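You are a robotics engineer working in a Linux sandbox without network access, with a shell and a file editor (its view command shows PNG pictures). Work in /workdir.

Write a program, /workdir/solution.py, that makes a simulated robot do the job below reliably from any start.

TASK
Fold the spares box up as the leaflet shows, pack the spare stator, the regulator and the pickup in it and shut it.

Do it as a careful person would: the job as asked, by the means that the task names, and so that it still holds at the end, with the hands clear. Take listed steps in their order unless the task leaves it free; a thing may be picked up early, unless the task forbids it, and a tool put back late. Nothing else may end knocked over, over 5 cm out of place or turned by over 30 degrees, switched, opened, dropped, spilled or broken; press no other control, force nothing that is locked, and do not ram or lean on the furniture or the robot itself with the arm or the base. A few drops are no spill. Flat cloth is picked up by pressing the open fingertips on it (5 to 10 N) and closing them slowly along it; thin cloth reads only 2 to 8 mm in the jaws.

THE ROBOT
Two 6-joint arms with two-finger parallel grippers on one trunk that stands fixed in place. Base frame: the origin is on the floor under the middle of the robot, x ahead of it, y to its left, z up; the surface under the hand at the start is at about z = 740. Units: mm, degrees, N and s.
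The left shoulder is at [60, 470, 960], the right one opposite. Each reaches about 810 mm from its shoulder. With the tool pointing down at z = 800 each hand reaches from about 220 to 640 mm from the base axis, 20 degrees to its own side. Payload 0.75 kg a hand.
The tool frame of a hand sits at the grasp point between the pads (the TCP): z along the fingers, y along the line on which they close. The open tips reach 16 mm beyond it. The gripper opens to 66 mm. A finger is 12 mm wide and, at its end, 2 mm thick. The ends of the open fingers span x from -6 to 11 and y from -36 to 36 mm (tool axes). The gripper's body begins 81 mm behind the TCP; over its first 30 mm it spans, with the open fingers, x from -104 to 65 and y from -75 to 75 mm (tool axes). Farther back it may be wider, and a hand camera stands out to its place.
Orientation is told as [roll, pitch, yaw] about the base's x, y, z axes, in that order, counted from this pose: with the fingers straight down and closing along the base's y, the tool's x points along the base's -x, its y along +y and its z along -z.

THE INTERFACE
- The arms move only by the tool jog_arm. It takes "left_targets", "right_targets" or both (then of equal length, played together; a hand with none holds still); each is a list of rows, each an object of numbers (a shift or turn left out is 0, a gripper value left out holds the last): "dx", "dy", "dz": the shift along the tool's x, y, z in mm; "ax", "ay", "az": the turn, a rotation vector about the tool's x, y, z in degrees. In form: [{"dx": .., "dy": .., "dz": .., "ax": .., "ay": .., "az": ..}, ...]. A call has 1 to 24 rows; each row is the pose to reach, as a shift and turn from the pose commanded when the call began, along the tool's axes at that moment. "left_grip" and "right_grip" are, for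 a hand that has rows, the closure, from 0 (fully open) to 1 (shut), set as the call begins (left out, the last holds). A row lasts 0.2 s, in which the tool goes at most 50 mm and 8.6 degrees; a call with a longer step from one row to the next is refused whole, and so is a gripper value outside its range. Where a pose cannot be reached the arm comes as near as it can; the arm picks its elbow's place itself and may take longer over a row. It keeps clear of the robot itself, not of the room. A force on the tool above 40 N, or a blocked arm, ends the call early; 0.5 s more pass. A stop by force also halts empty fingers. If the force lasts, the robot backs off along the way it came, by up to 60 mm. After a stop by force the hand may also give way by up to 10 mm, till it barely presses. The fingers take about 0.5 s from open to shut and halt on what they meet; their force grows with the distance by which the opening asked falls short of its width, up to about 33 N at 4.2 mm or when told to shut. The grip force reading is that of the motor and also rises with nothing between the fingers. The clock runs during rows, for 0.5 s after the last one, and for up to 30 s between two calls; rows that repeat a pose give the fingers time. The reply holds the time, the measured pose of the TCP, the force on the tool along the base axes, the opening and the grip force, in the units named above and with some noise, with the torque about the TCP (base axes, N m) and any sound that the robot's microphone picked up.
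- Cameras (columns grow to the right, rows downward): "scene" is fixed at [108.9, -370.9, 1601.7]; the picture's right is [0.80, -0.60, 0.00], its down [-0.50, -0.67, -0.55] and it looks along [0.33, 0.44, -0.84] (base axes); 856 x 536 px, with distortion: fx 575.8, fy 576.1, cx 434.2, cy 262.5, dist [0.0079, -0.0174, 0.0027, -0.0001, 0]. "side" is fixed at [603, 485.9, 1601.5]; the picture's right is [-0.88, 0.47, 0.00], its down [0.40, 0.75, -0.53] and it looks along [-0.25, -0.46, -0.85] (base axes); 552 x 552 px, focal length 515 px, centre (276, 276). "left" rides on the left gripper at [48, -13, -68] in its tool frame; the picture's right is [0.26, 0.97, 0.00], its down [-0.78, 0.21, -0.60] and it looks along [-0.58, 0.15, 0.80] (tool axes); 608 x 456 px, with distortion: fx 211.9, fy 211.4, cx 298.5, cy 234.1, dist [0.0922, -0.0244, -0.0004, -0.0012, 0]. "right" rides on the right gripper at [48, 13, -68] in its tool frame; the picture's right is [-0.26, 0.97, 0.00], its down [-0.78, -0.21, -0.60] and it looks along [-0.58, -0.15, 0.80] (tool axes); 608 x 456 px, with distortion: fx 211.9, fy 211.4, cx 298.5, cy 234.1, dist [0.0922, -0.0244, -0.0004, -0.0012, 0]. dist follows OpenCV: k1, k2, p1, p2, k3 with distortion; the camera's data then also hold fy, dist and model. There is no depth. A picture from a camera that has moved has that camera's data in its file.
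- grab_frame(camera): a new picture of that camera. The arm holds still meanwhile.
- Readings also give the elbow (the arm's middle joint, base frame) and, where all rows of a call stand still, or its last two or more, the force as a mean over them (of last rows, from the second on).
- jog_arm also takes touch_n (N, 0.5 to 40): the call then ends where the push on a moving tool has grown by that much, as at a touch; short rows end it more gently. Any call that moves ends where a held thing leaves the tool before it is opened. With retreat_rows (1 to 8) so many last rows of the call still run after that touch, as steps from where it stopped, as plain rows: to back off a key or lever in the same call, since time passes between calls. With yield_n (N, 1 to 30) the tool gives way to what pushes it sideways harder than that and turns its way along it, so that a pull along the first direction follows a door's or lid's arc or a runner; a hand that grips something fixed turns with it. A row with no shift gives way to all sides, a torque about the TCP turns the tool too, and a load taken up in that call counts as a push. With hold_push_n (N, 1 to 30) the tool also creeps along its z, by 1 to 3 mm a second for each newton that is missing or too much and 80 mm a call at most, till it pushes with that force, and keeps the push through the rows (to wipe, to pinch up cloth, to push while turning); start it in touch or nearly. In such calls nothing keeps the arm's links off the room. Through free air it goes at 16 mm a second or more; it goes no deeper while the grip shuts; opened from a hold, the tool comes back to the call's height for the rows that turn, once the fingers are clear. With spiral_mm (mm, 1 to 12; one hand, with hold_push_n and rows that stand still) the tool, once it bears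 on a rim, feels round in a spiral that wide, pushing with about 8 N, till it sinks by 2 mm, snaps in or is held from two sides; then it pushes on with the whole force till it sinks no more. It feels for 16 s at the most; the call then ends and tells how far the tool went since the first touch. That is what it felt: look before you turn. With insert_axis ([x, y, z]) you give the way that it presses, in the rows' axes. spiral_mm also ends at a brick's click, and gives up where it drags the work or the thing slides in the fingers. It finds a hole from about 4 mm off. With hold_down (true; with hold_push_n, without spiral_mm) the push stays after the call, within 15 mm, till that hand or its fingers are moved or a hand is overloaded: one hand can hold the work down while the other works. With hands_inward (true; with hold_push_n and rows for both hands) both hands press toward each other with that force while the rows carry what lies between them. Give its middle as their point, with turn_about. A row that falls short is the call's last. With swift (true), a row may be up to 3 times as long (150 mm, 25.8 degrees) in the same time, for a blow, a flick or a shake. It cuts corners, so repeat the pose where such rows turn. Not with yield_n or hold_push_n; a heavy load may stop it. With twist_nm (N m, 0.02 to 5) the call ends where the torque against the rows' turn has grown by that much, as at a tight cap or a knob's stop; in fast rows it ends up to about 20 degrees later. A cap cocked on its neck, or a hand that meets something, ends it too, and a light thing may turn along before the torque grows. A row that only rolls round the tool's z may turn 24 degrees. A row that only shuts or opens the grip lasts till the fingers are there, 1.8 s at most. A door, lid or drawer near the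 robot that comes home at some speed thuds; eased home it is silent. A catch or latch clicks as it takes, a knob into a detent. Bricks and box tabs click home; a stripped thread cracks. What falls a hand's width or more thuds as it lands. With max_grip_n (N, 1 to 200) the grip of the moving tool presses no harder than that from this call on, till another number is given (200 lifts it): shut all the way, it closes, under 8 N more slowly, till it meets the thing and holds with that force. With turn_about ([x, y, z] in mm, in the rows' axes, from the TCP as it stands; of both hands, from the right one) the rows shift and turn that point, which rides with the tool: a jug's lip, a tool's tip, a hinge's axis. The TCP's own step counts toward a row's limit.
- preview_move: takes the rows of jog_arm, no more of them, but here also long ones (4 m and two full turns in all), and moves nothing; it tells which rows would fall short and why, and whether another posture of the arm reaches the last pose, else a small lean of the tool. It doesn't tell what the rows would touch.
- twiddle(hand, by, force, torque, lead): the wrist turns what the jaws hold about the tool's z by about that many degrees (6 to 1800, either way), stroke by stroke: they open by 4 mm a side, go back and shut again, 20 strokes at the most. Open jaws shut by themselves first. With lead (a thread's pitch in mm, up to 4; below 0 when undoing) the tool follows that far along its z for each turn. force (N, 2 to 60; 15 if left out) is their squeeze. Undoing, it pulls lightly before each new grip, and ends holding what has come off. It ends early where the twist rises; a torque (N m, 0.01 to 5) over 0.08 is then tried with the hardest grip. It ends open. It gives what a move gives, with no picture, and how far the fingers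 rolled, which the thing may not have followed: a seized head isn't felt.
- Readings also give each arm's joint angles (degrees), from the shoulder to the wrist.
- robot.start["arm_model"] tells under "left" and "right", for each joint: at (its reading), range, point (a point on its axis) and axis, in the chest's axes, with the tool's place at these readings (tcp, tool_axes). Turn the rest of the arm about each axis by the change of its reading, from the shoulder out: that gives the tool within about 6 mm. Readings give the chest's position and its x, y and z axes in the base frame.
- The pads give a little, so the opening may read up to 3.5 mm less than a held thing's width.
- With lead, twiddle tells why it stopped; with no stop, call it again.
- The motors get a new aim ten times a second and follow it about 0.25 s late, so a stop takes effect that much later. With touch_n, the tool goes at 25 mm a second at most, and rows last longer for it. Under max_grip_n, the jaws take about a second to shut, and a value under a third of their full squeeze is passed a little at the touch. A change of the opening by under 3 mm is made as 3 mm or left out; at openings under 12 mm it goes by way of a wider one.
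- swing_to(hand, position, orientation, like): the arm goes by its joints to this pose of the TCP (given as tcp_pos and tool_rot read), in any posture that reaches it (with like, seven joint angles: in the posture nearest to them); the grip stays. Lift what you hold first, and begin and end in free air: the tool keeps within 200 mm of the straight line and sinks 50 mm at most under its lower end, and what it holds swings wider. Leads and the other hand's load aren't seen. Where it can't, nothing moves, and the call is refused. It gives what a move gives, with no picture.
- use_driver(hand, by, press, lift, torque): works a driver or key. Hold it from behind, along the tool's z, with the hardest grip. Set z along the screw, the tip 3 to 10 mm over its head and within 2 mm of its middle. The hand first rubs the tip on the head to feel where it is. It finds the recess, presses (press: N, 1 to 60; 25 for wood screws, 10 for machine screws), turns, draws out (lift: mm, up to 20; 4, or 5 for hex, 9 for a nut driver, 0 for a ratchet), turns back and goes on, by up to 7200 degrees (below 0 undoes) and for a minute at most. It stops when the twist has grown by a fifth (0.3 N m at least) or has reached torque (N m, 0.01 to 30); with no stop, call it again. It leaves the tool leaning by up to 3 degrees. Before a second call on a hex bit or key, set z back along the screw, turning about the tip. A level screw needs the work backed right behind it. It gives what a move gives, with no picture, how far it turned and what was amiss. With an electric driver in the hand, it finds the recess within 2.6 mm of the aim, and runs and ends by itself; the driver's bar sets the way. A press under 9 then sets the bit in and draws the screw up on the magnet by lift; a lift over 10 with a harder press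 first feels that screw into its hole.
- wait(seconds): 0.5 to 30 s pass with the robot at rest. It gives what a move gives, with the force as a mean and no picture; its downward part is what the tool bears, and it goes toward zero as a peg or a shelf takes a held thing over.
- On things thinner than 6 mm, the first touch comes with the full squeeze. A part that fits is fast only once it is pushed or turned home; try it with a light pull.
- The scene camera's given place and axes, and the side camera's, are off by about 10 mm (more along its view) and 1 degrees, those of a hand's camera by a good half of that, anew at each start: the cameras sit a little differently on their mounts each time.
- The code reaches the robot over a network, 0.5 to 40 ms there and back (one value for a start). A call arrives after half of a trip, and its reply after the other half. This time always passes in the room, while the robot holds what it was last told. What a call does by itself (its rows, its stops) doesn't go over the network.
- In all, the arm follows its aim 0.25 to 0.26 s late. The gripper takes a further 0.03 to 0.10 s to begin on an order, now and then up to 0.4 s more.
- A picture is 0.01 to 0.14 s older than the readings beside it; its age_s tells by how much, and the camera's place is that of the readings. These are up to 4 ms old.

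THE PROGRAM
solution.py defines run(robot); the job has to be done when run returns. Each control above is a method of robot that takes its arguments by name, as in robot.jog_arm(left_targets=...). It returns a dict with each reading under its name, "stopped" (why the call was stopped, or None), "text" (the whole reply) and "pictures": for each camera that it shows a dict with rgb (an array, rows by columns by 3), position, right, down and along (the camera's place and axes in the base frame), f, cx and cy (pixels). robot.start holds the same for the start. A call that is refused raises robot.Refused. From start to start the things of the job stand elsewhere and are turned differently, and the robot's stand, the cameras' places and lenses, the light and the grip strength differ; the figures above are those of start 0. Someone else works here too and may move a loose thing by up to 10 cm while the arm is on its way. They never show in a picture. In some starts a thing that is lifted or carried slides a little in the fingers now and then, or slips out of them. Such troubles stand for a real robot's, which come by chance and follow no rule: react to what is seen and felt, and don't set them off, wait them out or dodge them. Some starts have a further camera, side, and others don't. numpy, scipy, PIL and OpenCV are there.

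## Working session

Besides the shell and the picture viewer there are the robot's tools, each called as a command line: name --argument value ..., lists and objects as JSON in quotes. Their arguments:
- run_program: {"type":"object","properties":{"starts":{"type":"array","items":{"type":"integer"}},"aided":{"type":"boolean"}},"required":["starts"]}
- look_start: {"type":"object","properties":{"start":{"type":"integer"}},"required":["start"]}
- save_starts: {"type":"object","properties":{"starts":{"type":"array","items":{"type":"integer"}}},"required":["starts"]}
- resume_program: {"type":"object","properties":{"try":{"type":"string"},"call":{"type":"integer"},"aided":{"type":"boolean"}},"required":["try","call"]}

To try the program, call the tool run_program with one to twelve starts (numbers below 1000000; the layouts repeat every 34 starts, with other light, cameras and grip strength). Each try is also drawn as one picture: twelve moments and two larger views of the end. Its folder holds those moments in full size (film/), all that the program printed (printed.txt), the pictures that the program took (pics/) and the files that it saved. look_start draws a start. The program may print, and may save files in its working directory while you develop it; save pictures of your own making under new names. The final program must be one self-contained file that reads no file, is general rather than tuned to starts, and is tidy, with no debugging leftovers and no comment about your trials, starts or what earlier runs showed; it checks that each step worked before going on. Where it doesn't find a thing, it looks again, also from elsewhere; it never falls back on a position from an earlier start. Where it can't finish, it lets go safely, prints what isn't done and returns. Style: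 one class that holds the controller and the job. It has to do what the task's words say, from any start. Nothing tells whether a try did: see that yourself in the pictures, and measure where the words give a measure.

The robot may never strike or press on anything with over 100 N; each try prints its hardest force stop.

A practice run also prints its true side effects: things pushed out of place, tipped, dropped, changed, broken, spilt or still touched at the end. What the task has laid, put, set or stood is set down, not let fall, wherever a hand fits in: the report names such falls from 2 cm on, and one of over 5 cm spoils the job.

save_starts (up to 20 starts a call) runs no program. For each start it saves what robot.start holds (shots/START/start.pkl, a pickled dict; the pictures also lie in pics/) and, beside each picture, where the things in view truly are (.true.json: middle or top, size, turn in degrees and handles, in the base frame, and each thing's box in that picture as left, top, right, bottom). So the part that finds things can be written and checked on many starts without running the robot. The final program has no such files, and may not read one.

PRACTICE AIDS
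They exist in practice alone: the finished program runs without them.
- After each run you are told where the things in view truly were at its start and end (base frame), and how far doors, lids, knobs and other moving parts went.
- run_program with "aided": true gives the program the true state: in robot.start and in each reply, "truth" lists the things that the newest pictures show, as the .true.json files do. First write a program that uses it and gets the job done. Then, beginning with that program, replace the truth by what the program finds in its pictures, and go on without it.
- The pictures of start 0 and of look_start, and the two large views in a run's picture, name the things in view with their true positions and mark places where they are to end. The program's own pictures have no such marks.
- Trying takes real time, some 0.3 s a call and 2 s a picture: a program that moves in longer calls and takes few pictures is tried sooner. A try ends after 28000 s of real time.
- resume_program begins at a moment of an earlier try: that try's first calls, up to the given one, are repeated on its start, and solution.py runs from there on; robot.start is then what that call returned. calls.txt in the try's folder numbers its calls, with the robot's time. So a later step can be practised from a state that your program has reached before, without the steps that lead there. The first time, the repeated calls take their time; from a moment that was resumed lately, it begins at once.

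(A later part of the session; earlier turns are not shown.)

```bash
cd /workdir; ls; wc -l dev/*.py; cat dev/x_dev.py; cat dev/g0.py
```

```text
angs.py
blank.png
build.py
calfit.pkl
cl.py
dev
insp.pkl
job.py
leaf.png
leaf.py
lg.py
m.png
m2.png
m3.png
mont.py
old
ov.py
peek.py
pics
pr.sh
pv.py
queue.txt
rm.sh
rs.sh
runs
sheet.py
sheet0.png
sheet12.png
sheet24.png
shots
sm.sh
solution.py
st.py
start0
sub.py
t1.py
t10.py
t11.py
t12.py
t13.py
t14.py
t15.py
t16.py
t17.py
t18.py
t19.py
t2.py
t20.py
t21.py
t22.py
t23.py
t24.py
t25.py
t26.py
t27.py
t28.py
t29.py
t3.py
t30.py
t31.py
t32.py
t33.py
t34.py
t35.py
t36.py
t37.py
t38.py
t39.py
t4.py
t40.py
t5.py
t6.py
t7.py
t8.py
t9.py
tr.sh
util.py
wings.py
   168 dev/a_head.py
   209 dev/b_motion.py
   336 dev/c_vision.py
   156 dev/cc_parts.py
   387 dev/d_fold.py
    23 dev/e1.py
    16 dev/e10.py
    17 dev/e11.py
    13 dev/e12.py
    20 dev/e13.py
    20 dev/e14.py
    24 dev/e15.py
     5 dev/e16.py
    26 dev/e2.py
    18 dev/e3.py
    16 dev/e4.py
    20 dev/e5.py
    24 dev/e6.py
    19 dev/e7.py
    13 dev/e8.py
    20 dev/e9.py
   239 dev/e_pack.py
    29 dev/exp_cal.py
   229 dev/f_job.py
     3 dev/g0.py
     7 dev/g1.py
   156 dev/x_dev.py
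  2213 total
import pickle, os, time, sys, builtins
FILM=(); CAMS=('scene',); PATIENCE=4
def print(*a,**k):
    builtins.print(*a,**k)
    if 'file' not in k: builtins.print('>>',*a,file=open('trace.txt','a'))
np.set_printoptions(precision=1,suppress=True,linewidth=220)
class Spy:
    def __init__(s,robot): s.r=robot; s.start=robot.start; s.Refused=robot.Refused; s.n=0; s.log=[]; s.truth={}; s.job=None
    def __getattr__(s,name):
        f=getattr(s.r,name)
        def g(**kw):
            r=f(**kw); s.n+=1
            for t in r.get('truth') or []: s.truth[t['name'].replace('spares box ','')]=dict(t,call=s.n)
            s.log.append((s.n,name,kw,{k:v for k,v in r.items() if k not in('pictures','truth','text')},dict(s.job.command) if s.job else None))
            if r.get('stopped') or 'short' in r['text'] or 'sound' in r['text'] or 'heard' in r['text']:
                s.job.log('   #',[l[:170] for l in r['text'].split('\n') if not l.startswith(('left_','right_','time','left joints','right joints','chest'))])
            return r
        return g
TN={'side-':'left side','side+':'right side','front ear-':'left front ear','front ear+':'right front ear','back ear-':'left back ear','back ear+':'right back ear','front':'front wall','top':'wall top','inner':'inner wall','back':'back wall','lid':'lid','wing-':'left lid wing','wing+':'right lid wing','flap':'lid flap'}
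class Dev(SparesBoxJob):
    def __init__(s,robot,ck=None):
        spy=Spy(robot)
        if ck:
            d=pickle.load(open(ck,'rb'))
            if isinstance(d,tuple): d={'job':d[2],'n':d[0][-1][0],'truth':d[1][-1][4]}
            s.__dict__.update(d["job"]); s.failures=0; s.__dict__.setdefault('bias',{h:np.zeros(3) for h in s.HANDS}); s.robot=spy; spy.n=d['n']; spy.truth=d['truth']; s.note({k:v for k,v in robot.start.items() if k!='pictures'})
        else: super().__init__(spy)
        spy.job=s; s.views=[]
    def ck(s,name):
        pickle.dump({'job':{k:v for k,v in s.__dict__.items() if k not in('robot','views')},'n':s.robot.n,'truth':s.robot.truth},open(f'ck_{name}.pkl','wb'))
    def grab(s,cam):
        v=super().grab(cam)
        w={k:x for k,x in v.items() if k not in('colour','light','warm','kind')}; w['rgb']=cv2.imencode('.png',w['rgb'])[1]
        s.views.append((s.robot.n,w,s.state.copy(),s.cov.copy(),{k:dict(x) for k,x in s.robot.truth.items()},{h:s.reading[h+'_width'] for h in s.HANDS}))
        return v
    def dump(s): pickle.dump((s.robot.log,s.views,{k:v for k,v in s.__dict__.items() if k not in('robot','views')}),open('log.pkl','wb'))
    def T(s,*cams,tag=''):
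        for c in cams or ('scene',): s.grab(c)
        t=s.robot.truth; b=t.get('spares box',{})
        print('T',s.robot.n,tag,'box',b.get('centre'),b.get('yaw'),b.get('tilt'),' '.join(f"{k}={t[v]['now']:.0f}{'' if t[v]['call']>s.robot.n-len(cams or [1]) else '?'}" for k,v in TN.items() if v in t and abs(t[v]['now'])>.5 and s.changed(k,t[v]['now'])))
    def changed(s,k,a):
        d=s.__dict__.setdefault('shown',{}); c=abs(d.get(k,0)-a)>1.5
        if c: d[k]=a
        return c
    def H(s,h,tag='',side=0):
        print('H',s.robot.n,tag,h,'tip',s.tip(h,side),'miss',s.level_frame()[1].T@s.miss(h),'F',s.level_frame()[1].T@s.reading[h+'_contact_force'],'w',s.reading[h+'_width'])
    def log(s,*a):
        with open('trace.txt','a') as f: print(s.robot.n,*a,file=f)
    def where(s):
        f=sys._getframe(2); o=[]
        while f and len(o)<2:
            if f.f_code.co_name not in('move','drive','grip','send','travel','look','measure','<lambda>'): o.append(f'{f.f_code.co_name}:{f.f_lineno}')
            f=f.f_back
        return '<'.join(o)
    def tru(s,ks):
        t=s.robot.truth; return ' '.join(f"{k}={s.angle(k):.0f}/{t[TN[k]]['now']:.0f}" if TN[k] in t else f"{k}={s.angle(k):.0f}" for k in ks)
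    def fit(s,*a,**k):
        r=super().fit(*a,**k); s.last=(int(r['count']),round(r['share'],2)); return r
    def measure(s,views,creases,shifted):
        ok=super().measure(views,creases,shifted); b=s.robot.truth.get('spares box',{})
        s.log('L',s.where(),'' if ok else 'FAILED',len(views),*s.last,s.place(),b.get('centre',[0,0])[:2],b.get('yaw'),s.tru(creases))
        return ok
    def move(s,paths,*a,**k):
        super().move(paths,*a,**k); w=s.where()
        if w.split(':')[0] in('rise','approach'): return
        A=s.level_frame()[1].T
        for h in paths: s.log('  ',w,h[0],'tip',s.tip(h),'miss',A@s.miss(h),'F',(A@s.reading[h+'_contact_force']).round(),'w',s.reading[h+'_width'])
        if w.split(':')[0] in FILM:
            for c in CAMS: s.grab(c)
            t=s.robot.truth; b=t.get('spares box',{})
            s.log('     T',b.get('centre'),b.get('yaw'),b.get('tilt'),' '.join(f"{k}={t[v]['now']:.0f}" for k,v in TN.items() if v in t and s.changed(k,t[v]['now'])))
    def part_truth(s,k,m):
        c=s.robot.truth.get({'stator':'spare stator'}.get(k,k))
        if not c: return f'{k} {m[0]:.2f} {np.array(m[1:])}'
        p=max(s.PARTS[k]['period'],2)
        return f"{k} {m[0]:.2f} {np.array(m[1:3]).round()} err {m[1]-c['centre'][0]:.0f},{m[2]-c['centre'][1]:.0f},{(m[3]-c['yaw']+p/2)%p-p/2:.0f} tilt {c['tilt']}"
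    def assign(s,matches):
        r=super().assign(matches); s.log('S',' | '.join(s.part_truth(k,m) for k,m in r.items())); return r
    def match_part(s,view,part,spot,reach):
        m=super().match_part(view,part,spot,reach)
        if reach==40: s.log('P',s.part_truth(part,m))
        return m
    def map_table(s,v):
        super().map_table(v); s.log('edge',s.edge,'vacant',len(s.vacant),s.vacant.min(0),s.vacant.max(0))
    def calibrate_mount(s,v):
        r=super().calibrate_mount(v); s.log('mount',r,s.state[s.slot[v['camera']][6:]]); return r
    def let_go(s):
        s.log('LETGO',sys.exc_info()[1]); s.failures=s.__dict__.get('failures',0)+1
        if s.failures>PATIENCE: raise SystemError('enough')
        super().let_go()
    def go(s,first=0,last=99):
        try:
            for k,step in enumerate(s.steps()):
                if first<=k<=last:
                    s.ck(str(k)); s.log('=====',k,step[0],step[2:],s.reading['time_s'],time.strftime('%M:%S')); s.attempt(*step)
            s.ck('end'); print('DONE',s.robot.n)
        except (s.Unfinished,SystemError) as e: print('GAVE UP',k,e,s.robot.n)
        finally: s.dump()

    def shape(s,h,q):
        p,R,_,pts=s.forward(h,q); w=s.reading[h+'_width']/2
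        B=[((-37,-75,-100),(15,75,-73)),((45,-25,-110),(65,25,-72)),((-104,-30,-140),(-60,30,-93)),((-60,-35,-165),(50,35,-100)),((-28,-30,-225),(28,30,-165))]
        for g in (1,-1):
            for (x0,x1,y0,y1,z0,z1) in ((-6,10,0,7,2,16),(-15,16,0,15,-18,2),(-25,20,2,26,-45,-18),(-30,20,4,36,-73,-45)):
                a,b=sorted((g*(w+y0),g*(w+y1))); B.append(((x0,a,z0),(x1,b,z1)))
        B=np.array(B,float); t=np.stack(np.meshgrid(*[np.linspace(0,1,4)]*3),-1).reshape(-1,3)
        P=(B[:,0,None]+t*(B[:,1]-B[:,0])[:,None]).reshape(-1,3)@R.T+p
        return p,R,B,P,pts
    def clear(s,courses):
        out={}
        n=len(next(iter(courses.values())))
        for k in sorted({*range(0,n,2),n-1}):
            S={h:s.shape(h,(courses[h][k] if h in courses else s.joints(h))+s.offsets(h)) for h in s.HANDS}
            for h in s.HANDS:
                p,R,B,P,pts=S[h]; L=(S[s.other(h)][3]-p)@R
                d=np.maximum(B[:,0,None]-L,L-B[:,1,None]); d=np.where(d.max(2)>0,np.linalg.norm(np.maximum(d,0),axis=2),d.max(2))
                out['hands']=min(out.get('hands',999),d.min())
                if h in courses:
                    out['plat']=min(out.get('plat',999),np.maximum(P[:,0]-179,P[:,2]-848).min())
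                    body=P[:320]; out['table']=min(out.get('table',999),body[:,2].min()-740-10)
                    for nme,(fp,fR) in s.panel_frames().items():
                        F=s.faces[nme]; out['card']=min(out.get('card',999),(((body-fp)@fR)@F[:,:3].T-F[:,3]).max(1).min())
                    out['joint']=min(out.get('joint',999),3*np.min(np.minimum(courses[h][k]-s.links[h]['limits'][:,0],s.links[h]['limits'][:,1]-courses[h][k])))
        return {k:round(v) for k,v in out.items() if v<10}
    def drive(s,courses,*a,**k):
        c={k:v for k,v in s.clear(courses).items() if k!='card' or s.__dict__.get('cardwarn')}
        if c: s.log('   !',s.where(),list(courses),c)
        return super().drive(courses,*a,**k)
    def queue(s):
        L=open('/workdir/queue.txt').read().split('\n'); open('/workdir/queue.txt','w').write('\n'.join(L[1:])); print('CASE',L[0]); exec(L[0],{'j':s,'np':np,'G':globals()})
    def before(s,name,f,times=1):
        g=getattr(Dev,name); n=[times]
        def w(self,*a,**k):
            n[0]-=1
            if n[0]>=0: f()
            return g(self,*a,**k)
        setattr(Dev,name,w)
    def off(s,u,v,yaw=0): s.state[s.slot['place']]+=s.force((u,v,0))+(0,0,yaw)
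    def fail(s): raise s.Setback('test')
    def drops(s,**where):
        g=Dev.put
        def put(self,spot,R):
            part=self.carried[0]
            if part in where:
                u,v,h=where.pop(part); P=lambda u,v,h:self.grasp_pose(part,self.place()[:2]+self.force((u,v,0))[:2],R,h)
                self.move({'right':[self.grasp_pose(part,spot,R,66),P(u,v,66),P(u,v,h)]},step=15); self.grip('right',66); self.note(self.robot.wait(seconds=1)); self.grip('right',0); self.fail()
            g(self,spot,R)
        Dev.put=put
    def fail_in(s,name,count):
        g=Dev.move; n=[count]
        def move(self,*a,**k):
            SparesBoxJob.move(self,*a,**k) if sys._getframe(1).f_code.co_name in('rise','approach') else g(self,*a,**k)
            if sys._getframe(1).f_code.co_name==name:
                n[0]-=1
                if n[0]==0: self.fail()
        Dev.move=move
FILM=(); CAMS=('left',); PATIENCE=4
def run(robot):
    Dev(robot).go()
```

```bash
cd /workdir; cat dev/e_pack.py; cat dev/f_job.py
```

```text
    # ------------------------------------------------------------------ packing and shutting

    def survey(self):
        """Looks over the table with the right hand's camera until the loose parts are found. Returns the views."""
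        self.park("left")
        self.park("right", self.tool(90))
        self.grip("right", 66)
        views, matches, wanted = [], [], [part for part in self.PARTS if part not in self.packed]
        for x, ys, enough in ((370, (-350, -255, -160, -65), 0.7), (430, (-85, -190, -295, -400), 0.63),
                              (310, (-480, -380, -280, -180, -80, 0), 0.57)):
            for y in ys:
                self.travel({"right": (np.array([x, y, 970.0]), self.tool(90))})
                views.append(self.grab("right"))
                matches += self.spot_parts(views[-1])
            found = self.assign(matches)
            if all(part in found and found[part][0] > enough for part in wanted):
                self.places.update({part: np.array(found[part][1:]) for part in wanted})
                self.park("right")
                return views
        raise self.Setback("not all parts are to be seen")

    def in_box(self, part):
        """A part's u, v and yaw in the box frame."""
        offset = self.places[part] - self.place()
        return offset @ self.turn([0, 0, self.place()[2]])

    def floor_under(self, spot):
        u, v, _ = (np.r_[spot[:2], 0] - self.place()) @ self.turn([0, 0, self.place()[2]])
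        return self.TABLE + self.CARD * (abs(u) < 97 and abs(v) < 77)

    def grasp_pose(self, part, spot, R, above=0.0):
        """The TCP pose, with the tool axes R, for a part that is that far above a spot."""
        facts = self.PARTS[part]
        tips = np.r_[spot[:2] + facts["offset"] * R[:2, 1], self.floor_under(spot) + facts["height"] + above]
        return tips - R @ (3, 0, self.TIP), R

    def viewpoint(self, part, R):
        """The pose from which the hand's camera sees a part ahead of the fingers."""
        return self.grasp_pose(part, self.places[part], R)[0] - R @ (20, 0, 64), R

    def bearing(self, spot):
        """The direction in which a spot lies from the right shoulder."""
        x, y = spot[:2] - self.links["right"]["shoulder"][:2]
        return np.degrees(np.arctan2(y, x))

    def hindrance(self, pose, width):
        """How many centimetres of the card's edges lie where the open hand would be."""
        x, y, z = ((self.place_marks(self.marks, self.state)[0] - pose[0]) @ pose[1]).T
        taper = np.interp(z, (-70, -18, self.TIP), (30, 16, 4))
        fingers = (z < self.TIP) & (np.abs(x) < taper + 5) & (np.abs(np.abs(y) - (width + taper) / 2) < taper / 2 + 1)
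        body = (z < -70) & ((np.abs(x + 11) < 26) & (np.abs(y) < 75) | (np.abs(x + 20) < 85) & (np.abs(y) < 30))
        return np.sum(fingers | body) / 4

    def grasp_axes(self, part):
        """The most upright tool axes with which the right hand reaches a part and keeps clear of other things."""
        facts, place = self.PARTS[part], self.places[part]
        outward = self.bearing(place)
        yaws = (np.array(facts["grasps"]) + (0 if facts["offset"] else place[2] + 90) + 110) % 360 - 110
        body = np.array([(x, y, z) for x, width, z in ((-104, 30, -93), (-37, 75, -73), (15, 75, -73), (65, 25, -72))
                         for y in (-width, width)])
        options = []
        for (grasp, yaw), tilt in itertools.product(zip(facts["grasps"], yaws), range(0, 31, 5)):
            R = self.tool(yaw, tilt, outward)
            poses = self.grasp_pose(part, place, R), self.grasp_pose(part, place, R, 45), self.viewpoint(part, R)
            corners = poses[0][0] + body @ R.T
            if min(self.inverse("right", pose)[1] for pose in poses) < 5 or corners[:, 0].min() < 188:
                continue
            fingers = (poses[0][0] + np.outer((-1, 1), R[:, 1]) * (facts["open"] / 2 + 5))[:, :2]
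            crowding = sum(max(0, self.PARTS[other]["radius"] + 14 - np.linalg.norm(finger - spot[:2]))
                           for other, spot in self.places.items() if other != part for finger in fingers)
            cost = tilt + 60 * abs(R[2, 1]) + 2 * crowding + 5 * self.hindrance(poses[0], facts["open"])
            crosswise = not facts["offset"] and grasp % 180 != 0
            options.append((cost + 15 * crosswise + 0.02 * abs(yaw - facts["yaw"]), yaw, tilt))
        if not options:
            del self.places[part]
            raise self.Setback(f"the {part} is out of reach")
        return self.tool(*min(options)[1:], outward)

    def inspect(self, part, R):
        """Measures a part's place from close above. Returns by how much it was off."""
        self.approach("right", self.viewpoint(part, R), height=100)
        likeness, *place = self.match_part(self.grab("right"), part, self.places[part], 40)
        if likeness < (0.46 if self.floor_under(place) > self.TABLE else 0.56):
            del self.places[part]
            raise self.Setback(f"the {part} isn't where it was")
        off, self.places[part] = place - self.places[part], np.array(place)
        period = self.PARTS[part]["period"]
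        return np.hypot(*off[:2]) + abs((off[2] + period / 2) % period - period / 2) * (period > 90)

    def pick(self, part):
        """Grips a part with the right hand. Returns the tool's axes."""
        facts = self.PARTS[part]
        if part not in self.places:
            self.survey()
        self.park("left")
        self.rise("right", 90)
        self.grip("right", facts["open"])
        for _ in range(3):
            if self.inspect(part, self.grasp_axes(part)) < 16:
                break
        R = self.grasp_axes(part)
        for _ in range(3):
            self.approach("right", self.grasp_pose(part, self.places[part], R, 32))
            self.settle("right", within=1.5)
            self.move({"right": [self.grasp_pose(part, self.places[part], R)]}, step=6)
            if self.miss("right")[2] > -9:
                break
            # The torque tells which finger has come down on the part.
            side = np.sign(np.cross(R[:, 1], (0, 0, 1)) @ self.reading["right_torque"])
            self.move({"right": [self.grasp_pose(part, self.places[part], R, 32)]}, step=12)
            self.places[part][:2] += 6 * side * R[:2, 1]
        else:
            raise self.Setback(f"the fingers don't get round the {part}")
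        self.grip("right", 0)
        if not facts["held"][0] < self.reading["right_width"] < facts["held"][1]:
            raise self.Setback(f"the jaws missed the {part}")
        self.carried = part, self.places[part], R
        return R

    def check_load(self):
        part = self.carried[0]
        if self.reading["right_width"] < self.PARTS[part]["held"][0] - 6:
            raise self.Setback(f"the {part} slipped from the jaws")

    def put(self, spot, R):
        """Sets the part that hangs over a spot down on it, and lifts the hand away."""
        part = self.carried[0]
        self.move({"right": [self.grasp_pose(part, spot, R, 12)]}, free=True)
        self.check_load()
        self.move({"right": [self.grasp_pose(part, spot, R, 1)] * 2}, step=4, push={"right": (0, 0, -3)})
        self.grip("right", min(self.reading["right_width"] + 12, 66))
        self.carried, self.places[part] = None, np.array(spot, float)
        p, R = self.pose("right")
        self.move({"right": [(p - 35 * R[:, 2], R)]}, step=12)
        self.rise("right", 80)

    def in_the_way(self, part):
        x, y, _ = self.places[part]
        upright = np.array([x, y, self.TABLE + 100]), self.tool(0)
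        return y + self.PARTS[part]["radius"] > -192 or self.inverse("right", upright)[1] < 3

    def set_aside(self, part):
        """Moves a part to a free spot at the right, where the folding has no need of the table."""
        if part not in self.places:
            self.survey()
        if not self.in_the_way(part):
            return
        R = self.pick(part)
        place = self.places[part]
        others = np.array([spot[:2] for other, spot in self.places.items() if other != part] + [(0, 0)])
        room = np.linalg.norm(self.vacant[:, None] - others, axis=2).min(1)
        cost = np.linalg.norm(self.vacant - place[:2], axis=1) + 2 * np.abs(self.vacant[:, 1] + 265)
        spot = self.vacant[np.argmin(cost + 30 * np.maximum(0, 108 - room))]
        turn = self.bearing(spot) - self.bearing(place)
        spot, axes = np.r_[spot, place[2] + turn], self.turn([0, 0, turn]) @ R
        self.move({"right": [self.grasp_pose(part, place, R, 38), self.grasp_pose(part, spot, axes, 38)]},
                  step=14, free=True)
        self.put(spot, axes)

    def lies_inside(self, part):
        """Whether a part lies on the box's floor, clear of where the lid's wings and flap come down."""
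        u, v, yaw = self.in_box(part)
        return np.all(np.abs(self.outline(part, yaw) + (u, v - 3)) < (85, 60))

    def pack(self, part):
        """Lays a part into its corner of the box, and looks how it lies."""
        def over(u, v):
            return np.r_[self.place()[:2] + self.force((u, v, 0))[:2], place[2] + turn]

        facts = self.PARTS[part]
        self.tow(self.packing_station())
        for _ in range(3):
            grasp = self.pick(part)
            place = self.places[part]
            turns = facts["yaw"] + self.place()[2] - self.yaw_of(grasp) + np.array([0, 0 if facts["offset"] else 180])
            turn = min((turns + 180) % 360 - 180, key=abs)
            R = self.turn([0, 0, turn]) @ grasp
            height = 44 if self.in_box(part)[1] < -140 else 70
            self.move({"right": [self.grasp_pose(part, place, grasp, height)]}, step=12, free=True)
            self.check_load()
            self.travel({"right": self.grasp_pose(part, over(facts["goal"][0], -142), R, height)})
            self.look(cameras=("right", "scene"))
            self.check_load()
            ahead, goal = over(facts["goal"][0], -135), over(*facts["goal"])
            path = (ahead, 68), (goal, 64), (goal, 34)
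            self.move({"right": [self.grasp_pose(part, spot, R, above) for spot, above in path]}, step=15, free=True)
            self.settle("right", within=2)
            self.put(goal, R)
            self.inspect(part, R)
            if self.lies_inside(part):
                self.packed.add(part)
                return
        raise self.Setback(f"the {part} doesn't lie right")

    def close_lid(self):
        """The left hand stands the back wall up and tips the lid down, while the right one tucks its flap in."""
        wall = self.flap_frame((0, 76.8), 90)[0]
        back = self.angle("back")

        def front(v, z):
            return self.at((0, v, z), self.tool(0, 52, 90))

        def astride(back, tilt=52.0, roll=0.0, away=0.0):
            R = self.turn([0, 0, -min(18, roll / 2)]) @ self.tool(-roll, tilt, -90)
            return self.at(wall(39, -3, back) + (0, away + roll / 15, 0), R, 33)

        self.grip("right", 0)
        self.approach("right", front(-115, 32))
        self.grip("left", 66)
        self.approach("left", astride(back, roll=90, away=70))
        self.look(cameras=self.HANDS)
        self.move({"right": [front(-86, 32)]}, free=True)
        self.settle("right")
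        self.move({"right": [front(-79, 32)] * 2}, push={"right": self.force((0, 1.5, 0))})
        self.move({"left": [astride(back, roll=90, away=12)]}, free=True)
        angles = np.linspace(back, 88, 12)
        pushes = [self.force((0, -np.interp(a, (back, 88), (0, 3.5)), 0)) for a in angles]
        self.move({"left": [astride(a, roll=90) for a in angles]}, step=50,
                  push={"left": np.array(pushes)})
        self.move({"left": [astride(88, 52, roll) for roll in range(85, -1, -5)]}, step=50,
                  push={"left": self.force((0, -3, 0))})
        for tilt in (46, 40, 35):
            self.move({"left": [astride(88, tilt)]}, step=50, push={"left": self.force((0, -3, -0.5))})
            if self.miss("left")[2] < -9:
                raise self.Setback("a wing catches on a side")
        before = self.tip("left", 33)
        self.move({"right": [front(-98, 35), front(-104, 93)]}, free=True)
        self.state[self.slot["place"][:2]] += self.force((0, (self.tip("left", 33) - before)[1], 0))[:2]
        self.move({"right": [front(-56, 93)]}, step=5, push={"right": self.force((0, 2, 0))})
        self.move({"left": [astride(88, 24)], "right": [front(-58, 64)]}, step=2,
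                  push={"left": self.force((0, -2, -1)), "right": self.force((0, 2.5, 0))})
        if self.miss("left")[2] < -7:
            raise self.Setback("the flap doesn't go in")
        self.move({"right": [front(-100, 70)]})
        for tilt, down in ((18, 1), (13, 2), (10, 5), (9, 8), (12, 2), (20, 0)):
            self.move({"left": [astride(88, tilt)] * 2}, step=50, push={"left": self.force((0, -2, -down))})
        self.move({"left": [astride(88, 20, away=12)]}, step=2)
        self.move({"left": [astride(88, 30, away=80)]})

    # ------------------------------------------------------------------ the steps

    def calibrate(self):
        """Finds the blank, and on it the errors of both arms and of the cameras."""
        self.setup_model()
        for hand in sorted(self.HANDS, key=lambda h: -abs(self.read_pose(h)[0][1])):
            self.synchronise(hand)
            self.park(hand)
        far = [self.grab(camera) for camera in (*self.fixed_cameras, *self.HANDS)]
        close = []
        for hand, way in zip(self.HANDS, (1, -1)):
            self.grip(hand, 66)
            for x, y, z, yaw, tilt in ((330, 60, 900, 0, 0), (330, 0, 850, -80, 30), (380, 110, 850, 70, 0)):
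                self.travel({hand: (np.array([x, way * y, z]), self.tool(way * yaw, tilt, -90 * way))})
                close.append(self.grab(hand))
            self.calibrate_mount(dict(close[-3], light=np.max([view["light"] for view in close[-3:]], 0)))
            self.park(hand)
        self.state[self.slot["place"]] = self.search_box(far + close[::3], np.arange(-90, 270, 3.0))
        rough = self.fit(far + close[::3], (40, 30, 20, 12, 8, 5, 3))
        result = self.fit(far + close, (30, 20, 12, 8, 5, 3, 2, 1.5), rough["state"])
        if result["share"] < 0.45:
            raise self.Setback("the pictures of the blank don't agree")
        self.state, self.cov = result["state"], result["cov"]
        self.look(shifted=(2, 2, 1))

    def find_parts(self):
        self.map_table(self.survey())

    def fold_flap(self, name, secure, hinge, outward, length, R, over, rest, twist=0.0, lean=0.0):
        """Once secure has the right hand hold the box down, the left one folds a flap over till it stays upright."""
        out = self.turn([0, 0, outward])[:2, 0]
        for count in range(7):
            if self.angle(name) >= rest:
                return
            if not count or self.angle(name) < 3.5:
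                secure()
            self.bear("right", 20, 3 * out)
            if self.angle(name) < 3.5:
                self.start_flap("left", hinge, outward, length + 0.8, self.turn([0, 0, twist]) @ R, 9, 45)
                self.look({name: (0, 27)})
            else:
                self.raise_flap("left", hinge, outward, length, R, self.angle(name), over, lean)
                self.rise("left", 90)
                self.look(self.loose)
                over, rest = min(over + 4, 180), rest - 1.5
        raise self.Setback(f"the {name} doesn't stay up")

    def fold_side(self, mark):
        s = 1 if mark == "+" else -1
        name = "side" + mark
        self.loose = {name: (0, 110), "front ear" + mark: (-60, 10), "back ear" + mark: (-60, 10)}
        x = max(330, self.edge + 70) if s > 0 else max(405, self.edge + 170)
        goal = (x, 45, 0) if s > 0 else (x, 30 - 0.3 * (x - 405), 4)

        def secure():
            self.bring_near(goal, *((30, 7) if s > 0 else (95, 12)))
            self.hold("right", -27 * s, 4, 30)
            self.shift("right", goal)
            self.hold("right", -27 * s, 4, 30)

        R = self.turn([-20, 0, 0]) @ self.tool(90, 7, 90 + 90 * s)
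        self.fold_flap(name, secure, (96.5 * s, 25), 90 - 90 * s, 51.2, R, 165, 87, 7 * s)

    def turn_in(self, ear):
        hand, side = "left" if ear.startswith("back") else "right", "side" + ear[-1]
        self.loose = {ear: (-50, 115), side: (60, 100)}
        goal = (max(335, self.edge + 55), 20, -1) if ear[-1] == "+" else (395, 25, 2)
        for _ in range(5):
            if self.angle(ear) > 78:
                return
            self.bring_near(goal, 90, 9)
            self.hold(self.other(hand), 0, -130 if hand == "left" else 150)
            self.shift(self.other(hand), goal)
            if abs(self.place()[2] - goal[2]) < 11:
                self.bear(self.other(hand), 10)
                self.fold_ear(hand, ear, 175 if hand == "left" else 165)
                self.look(self.loose)
        raise self.Setback(f"the {ear} doesn't stay in")

    def fold_front(self):
        self.loose = {"front": (0, 95), "top": (0, 95), "inner": (0, 100)}
        if self.clicks < 2:
            self.bring_near((max(365, self.edge + 55), 20, 2), 45, 12)
            self.hold("left", 0, 54, 28, narrow=True)
            self.bear("left", 20, (0, -3))
            for _ in range(4):
                if self.angle("front") > 30 or self.panel_point("inner", (0, -183))[2] > 18:
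                    break
                self.start_flap("right", (0, -76.6), -90, 106.8, self.tool(0, 7, 90), 8, 60)
                self.look({"front": (0, 50), "top": (0, 30)})
            else:
                raise self.Setback("the front wall stays flat")
            self.raise_front("right")
            self.roll_front("right")
            self.lock_front("right")
        if self.clicks < 2:
            raise self.Setback("the tabs haven't clicked")
        self.loose = {}
        for crease, angle in (("front", 90), ("top", 80), ("inner", 100), ("side+", 89), ("side-", 89),
                              ("front ear+", 89), ("front ear-", 89)):
            self.state[self.slot[crease]] = angle
            self.loosen(self.slot[crease], 1.5)
        self.look()

    def fold_lid_edge(self, name):
        s = {"wing+": 1, "wing-": -1, "flap": 0}[name]
        self.loose = {name: (0, 110)}
        x = max(404, self.edge + 160) if s < 0 else max(340, self.edge + 55)

        def secure():
            self.tow((x, -78 - 0.6 * max(0, x - 400), (3 - (x - 404) / 10) * (s < 0)))
            self.hold("right", -20 * s, 174, 37)

        if s:
            R = self.turn([-22, 0, 0]) @ self.tool(90, 7, 90 + 90 * s)
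            self.fold_flap(name, secure, (91.8 * s, 205), 90 - 90 * s, 43.2, R, 173, 89.5, 7 * s)
        else:
            # Left a little open, the flap presses on the inner wall and so keeps the lid shut.
            self.fold_flap(name, secure, (0, 271.1), 90, 42.2, self.tool(0, 16, -90), 136, 60, lean=18)

    def packing_station(self):
        return max(390, self.edge + 105), -80, 2

    def fold_back(self):
        """Breaks the lid's crease with the back wall held flat, then raises that wall with the floor held."""
        self.loose = {"back": (0, 70), "lid": (0, 70)}
        for _ in range(7):
            creased = self.angle("lid") > 12
            if creased and self.angle("back") > 24:
                return
            self.tow(self.packing_station())
            self.hold("right", 0, *((-2, 21) if creased else (97, 25)), narrow=True)
            self.bear("right", 16, (0, 2))
            if creased:
                self.raise_back("left")
                self.park("left")
                self.state[[self.slot["back"], self.slot["lid"]]] = 40, 46
                self.look(self.loose)
                continue
            self.state[self.slot["back"]] = 0
            if self.angle("lid") < 4:
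                self.start_flap("left", (0, 127.7), 90, 144.8, self.tool(0, 16, -90), 6, 60)
            else:
                self.lift_lid("left", upright=False)
            self.rise("left", 150)
            self.look({"lid": (0, 45)})
        raise self.Setback("the back wall stays flat")

    def is_shut(self):
        return self.angle("back") > 75 and self.angle("back") + self.angle("lid") > 158

    def shut(self):
        self.loose = {"back": (20, 95), "lid": (30, 100)}
        if not self.is_shut():
            self.tow(self.packing_station())
            self.close_lid()
            self.state[[self.slot["back"], self.slot["lid"]]] = 88, 90
        for hand in self.HANDS:
            self.park(hand)
        self.note(self.robot.wait(seconds=20))
        self.guess_creases([self.grab(camera) for camera in (*self.HANDS, *self.fixed_cameras)], self.loose)
        self.look(self.loose, shifted=(10, 10, 5))
        if not self.is_shut():
            raise self.Setback("the lid isn't down")

    # ------------------------------------------------------------------ the job

    def let_go(self):
        """Sets down what is carried, frees the fingers and takes both hands away."""
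        if self.carried:
            part, place, R = self.carried
            if self.reading["right_width"] > self.PARTS[part]["held"][0] - 6:
                self.approach("right", self.grasp_pose(part, place, R, 30))
                self.put(place, R)
            self.carried = None
            self.places.pop(part, None)
        for hand in sorted(self.HANDS, key=lambda h: h in self.holds):
            if self.shut_jaws[hand] and self.reading[hand + "_width"] > 1:
                self.grip(hand, min(self.reading[hand + "_width"] + 16, 66))
            p, R = self.pose(hand)
            if p[2] < self.TABLE + 120:
                self.move({hand: [(p - 60 * R[:, 2] + (0, 0, 6), R)]}, step=12)
            self.rise(hand, 110)
            self.synchronise(hand)
            self.park(hand)

    def attempt(self, what, step, *arguments):
        """Does a step; after a setback it lets go, looks at things anew and begins the step again."""
        self.loose = {}
        for count in range(5):
            try:
                if count:
                    self.let_go()
                    if step != self.calibrate:
                        self.relocate()
                return step(*arguments)
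            except (self.Setback, self.robot.Refused) as trouble:
                print(f"Trying to {what}: {trouble}.")
        raise self.Unfinished(what)

    def steps(self):
        yield "find the blank", self.calibrate
        yield "find the parts", self.find_parts
        for part in sorted(self.PARTS, key=lambda part: self.places[part][1]):
            yield f"move the {part} out of the way", self.set_aside, part
        for mark, which in ("+", "far"), ("-", "near"):
            yield f"raise the {which} side", self.fold_side, mark
        for ear in "back ear-", "back ear+", "front ear+", "front ear-":
            yield "turn the ears in", self.turn_in, ear
        yield "roll the front wall over and lock it", self.fold_front
        for name in "flap", "wing+", "wing-":
            yield "fold the lid's flap and wings", self.fold_lid_edge, name
        yield "raise the back wall", self.fold_back
        for part in self.PARTS:
            yield f"pack the {part}", self.pack, part
        yield "shut the box", self.shut

    def work(self):
        try:
            for step in self.steps():
                self.attempt(*step)
            print("The box is folded, packed and shut.")
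        except self.Unfinished as what:
            for _ in range(3):
                with contextlib.suppress(self.Setback, self.robot.Refused):
                    self.let_go()
                    break
            print(f"Not done: I couldn't {what}, and left the steps after that.")
```

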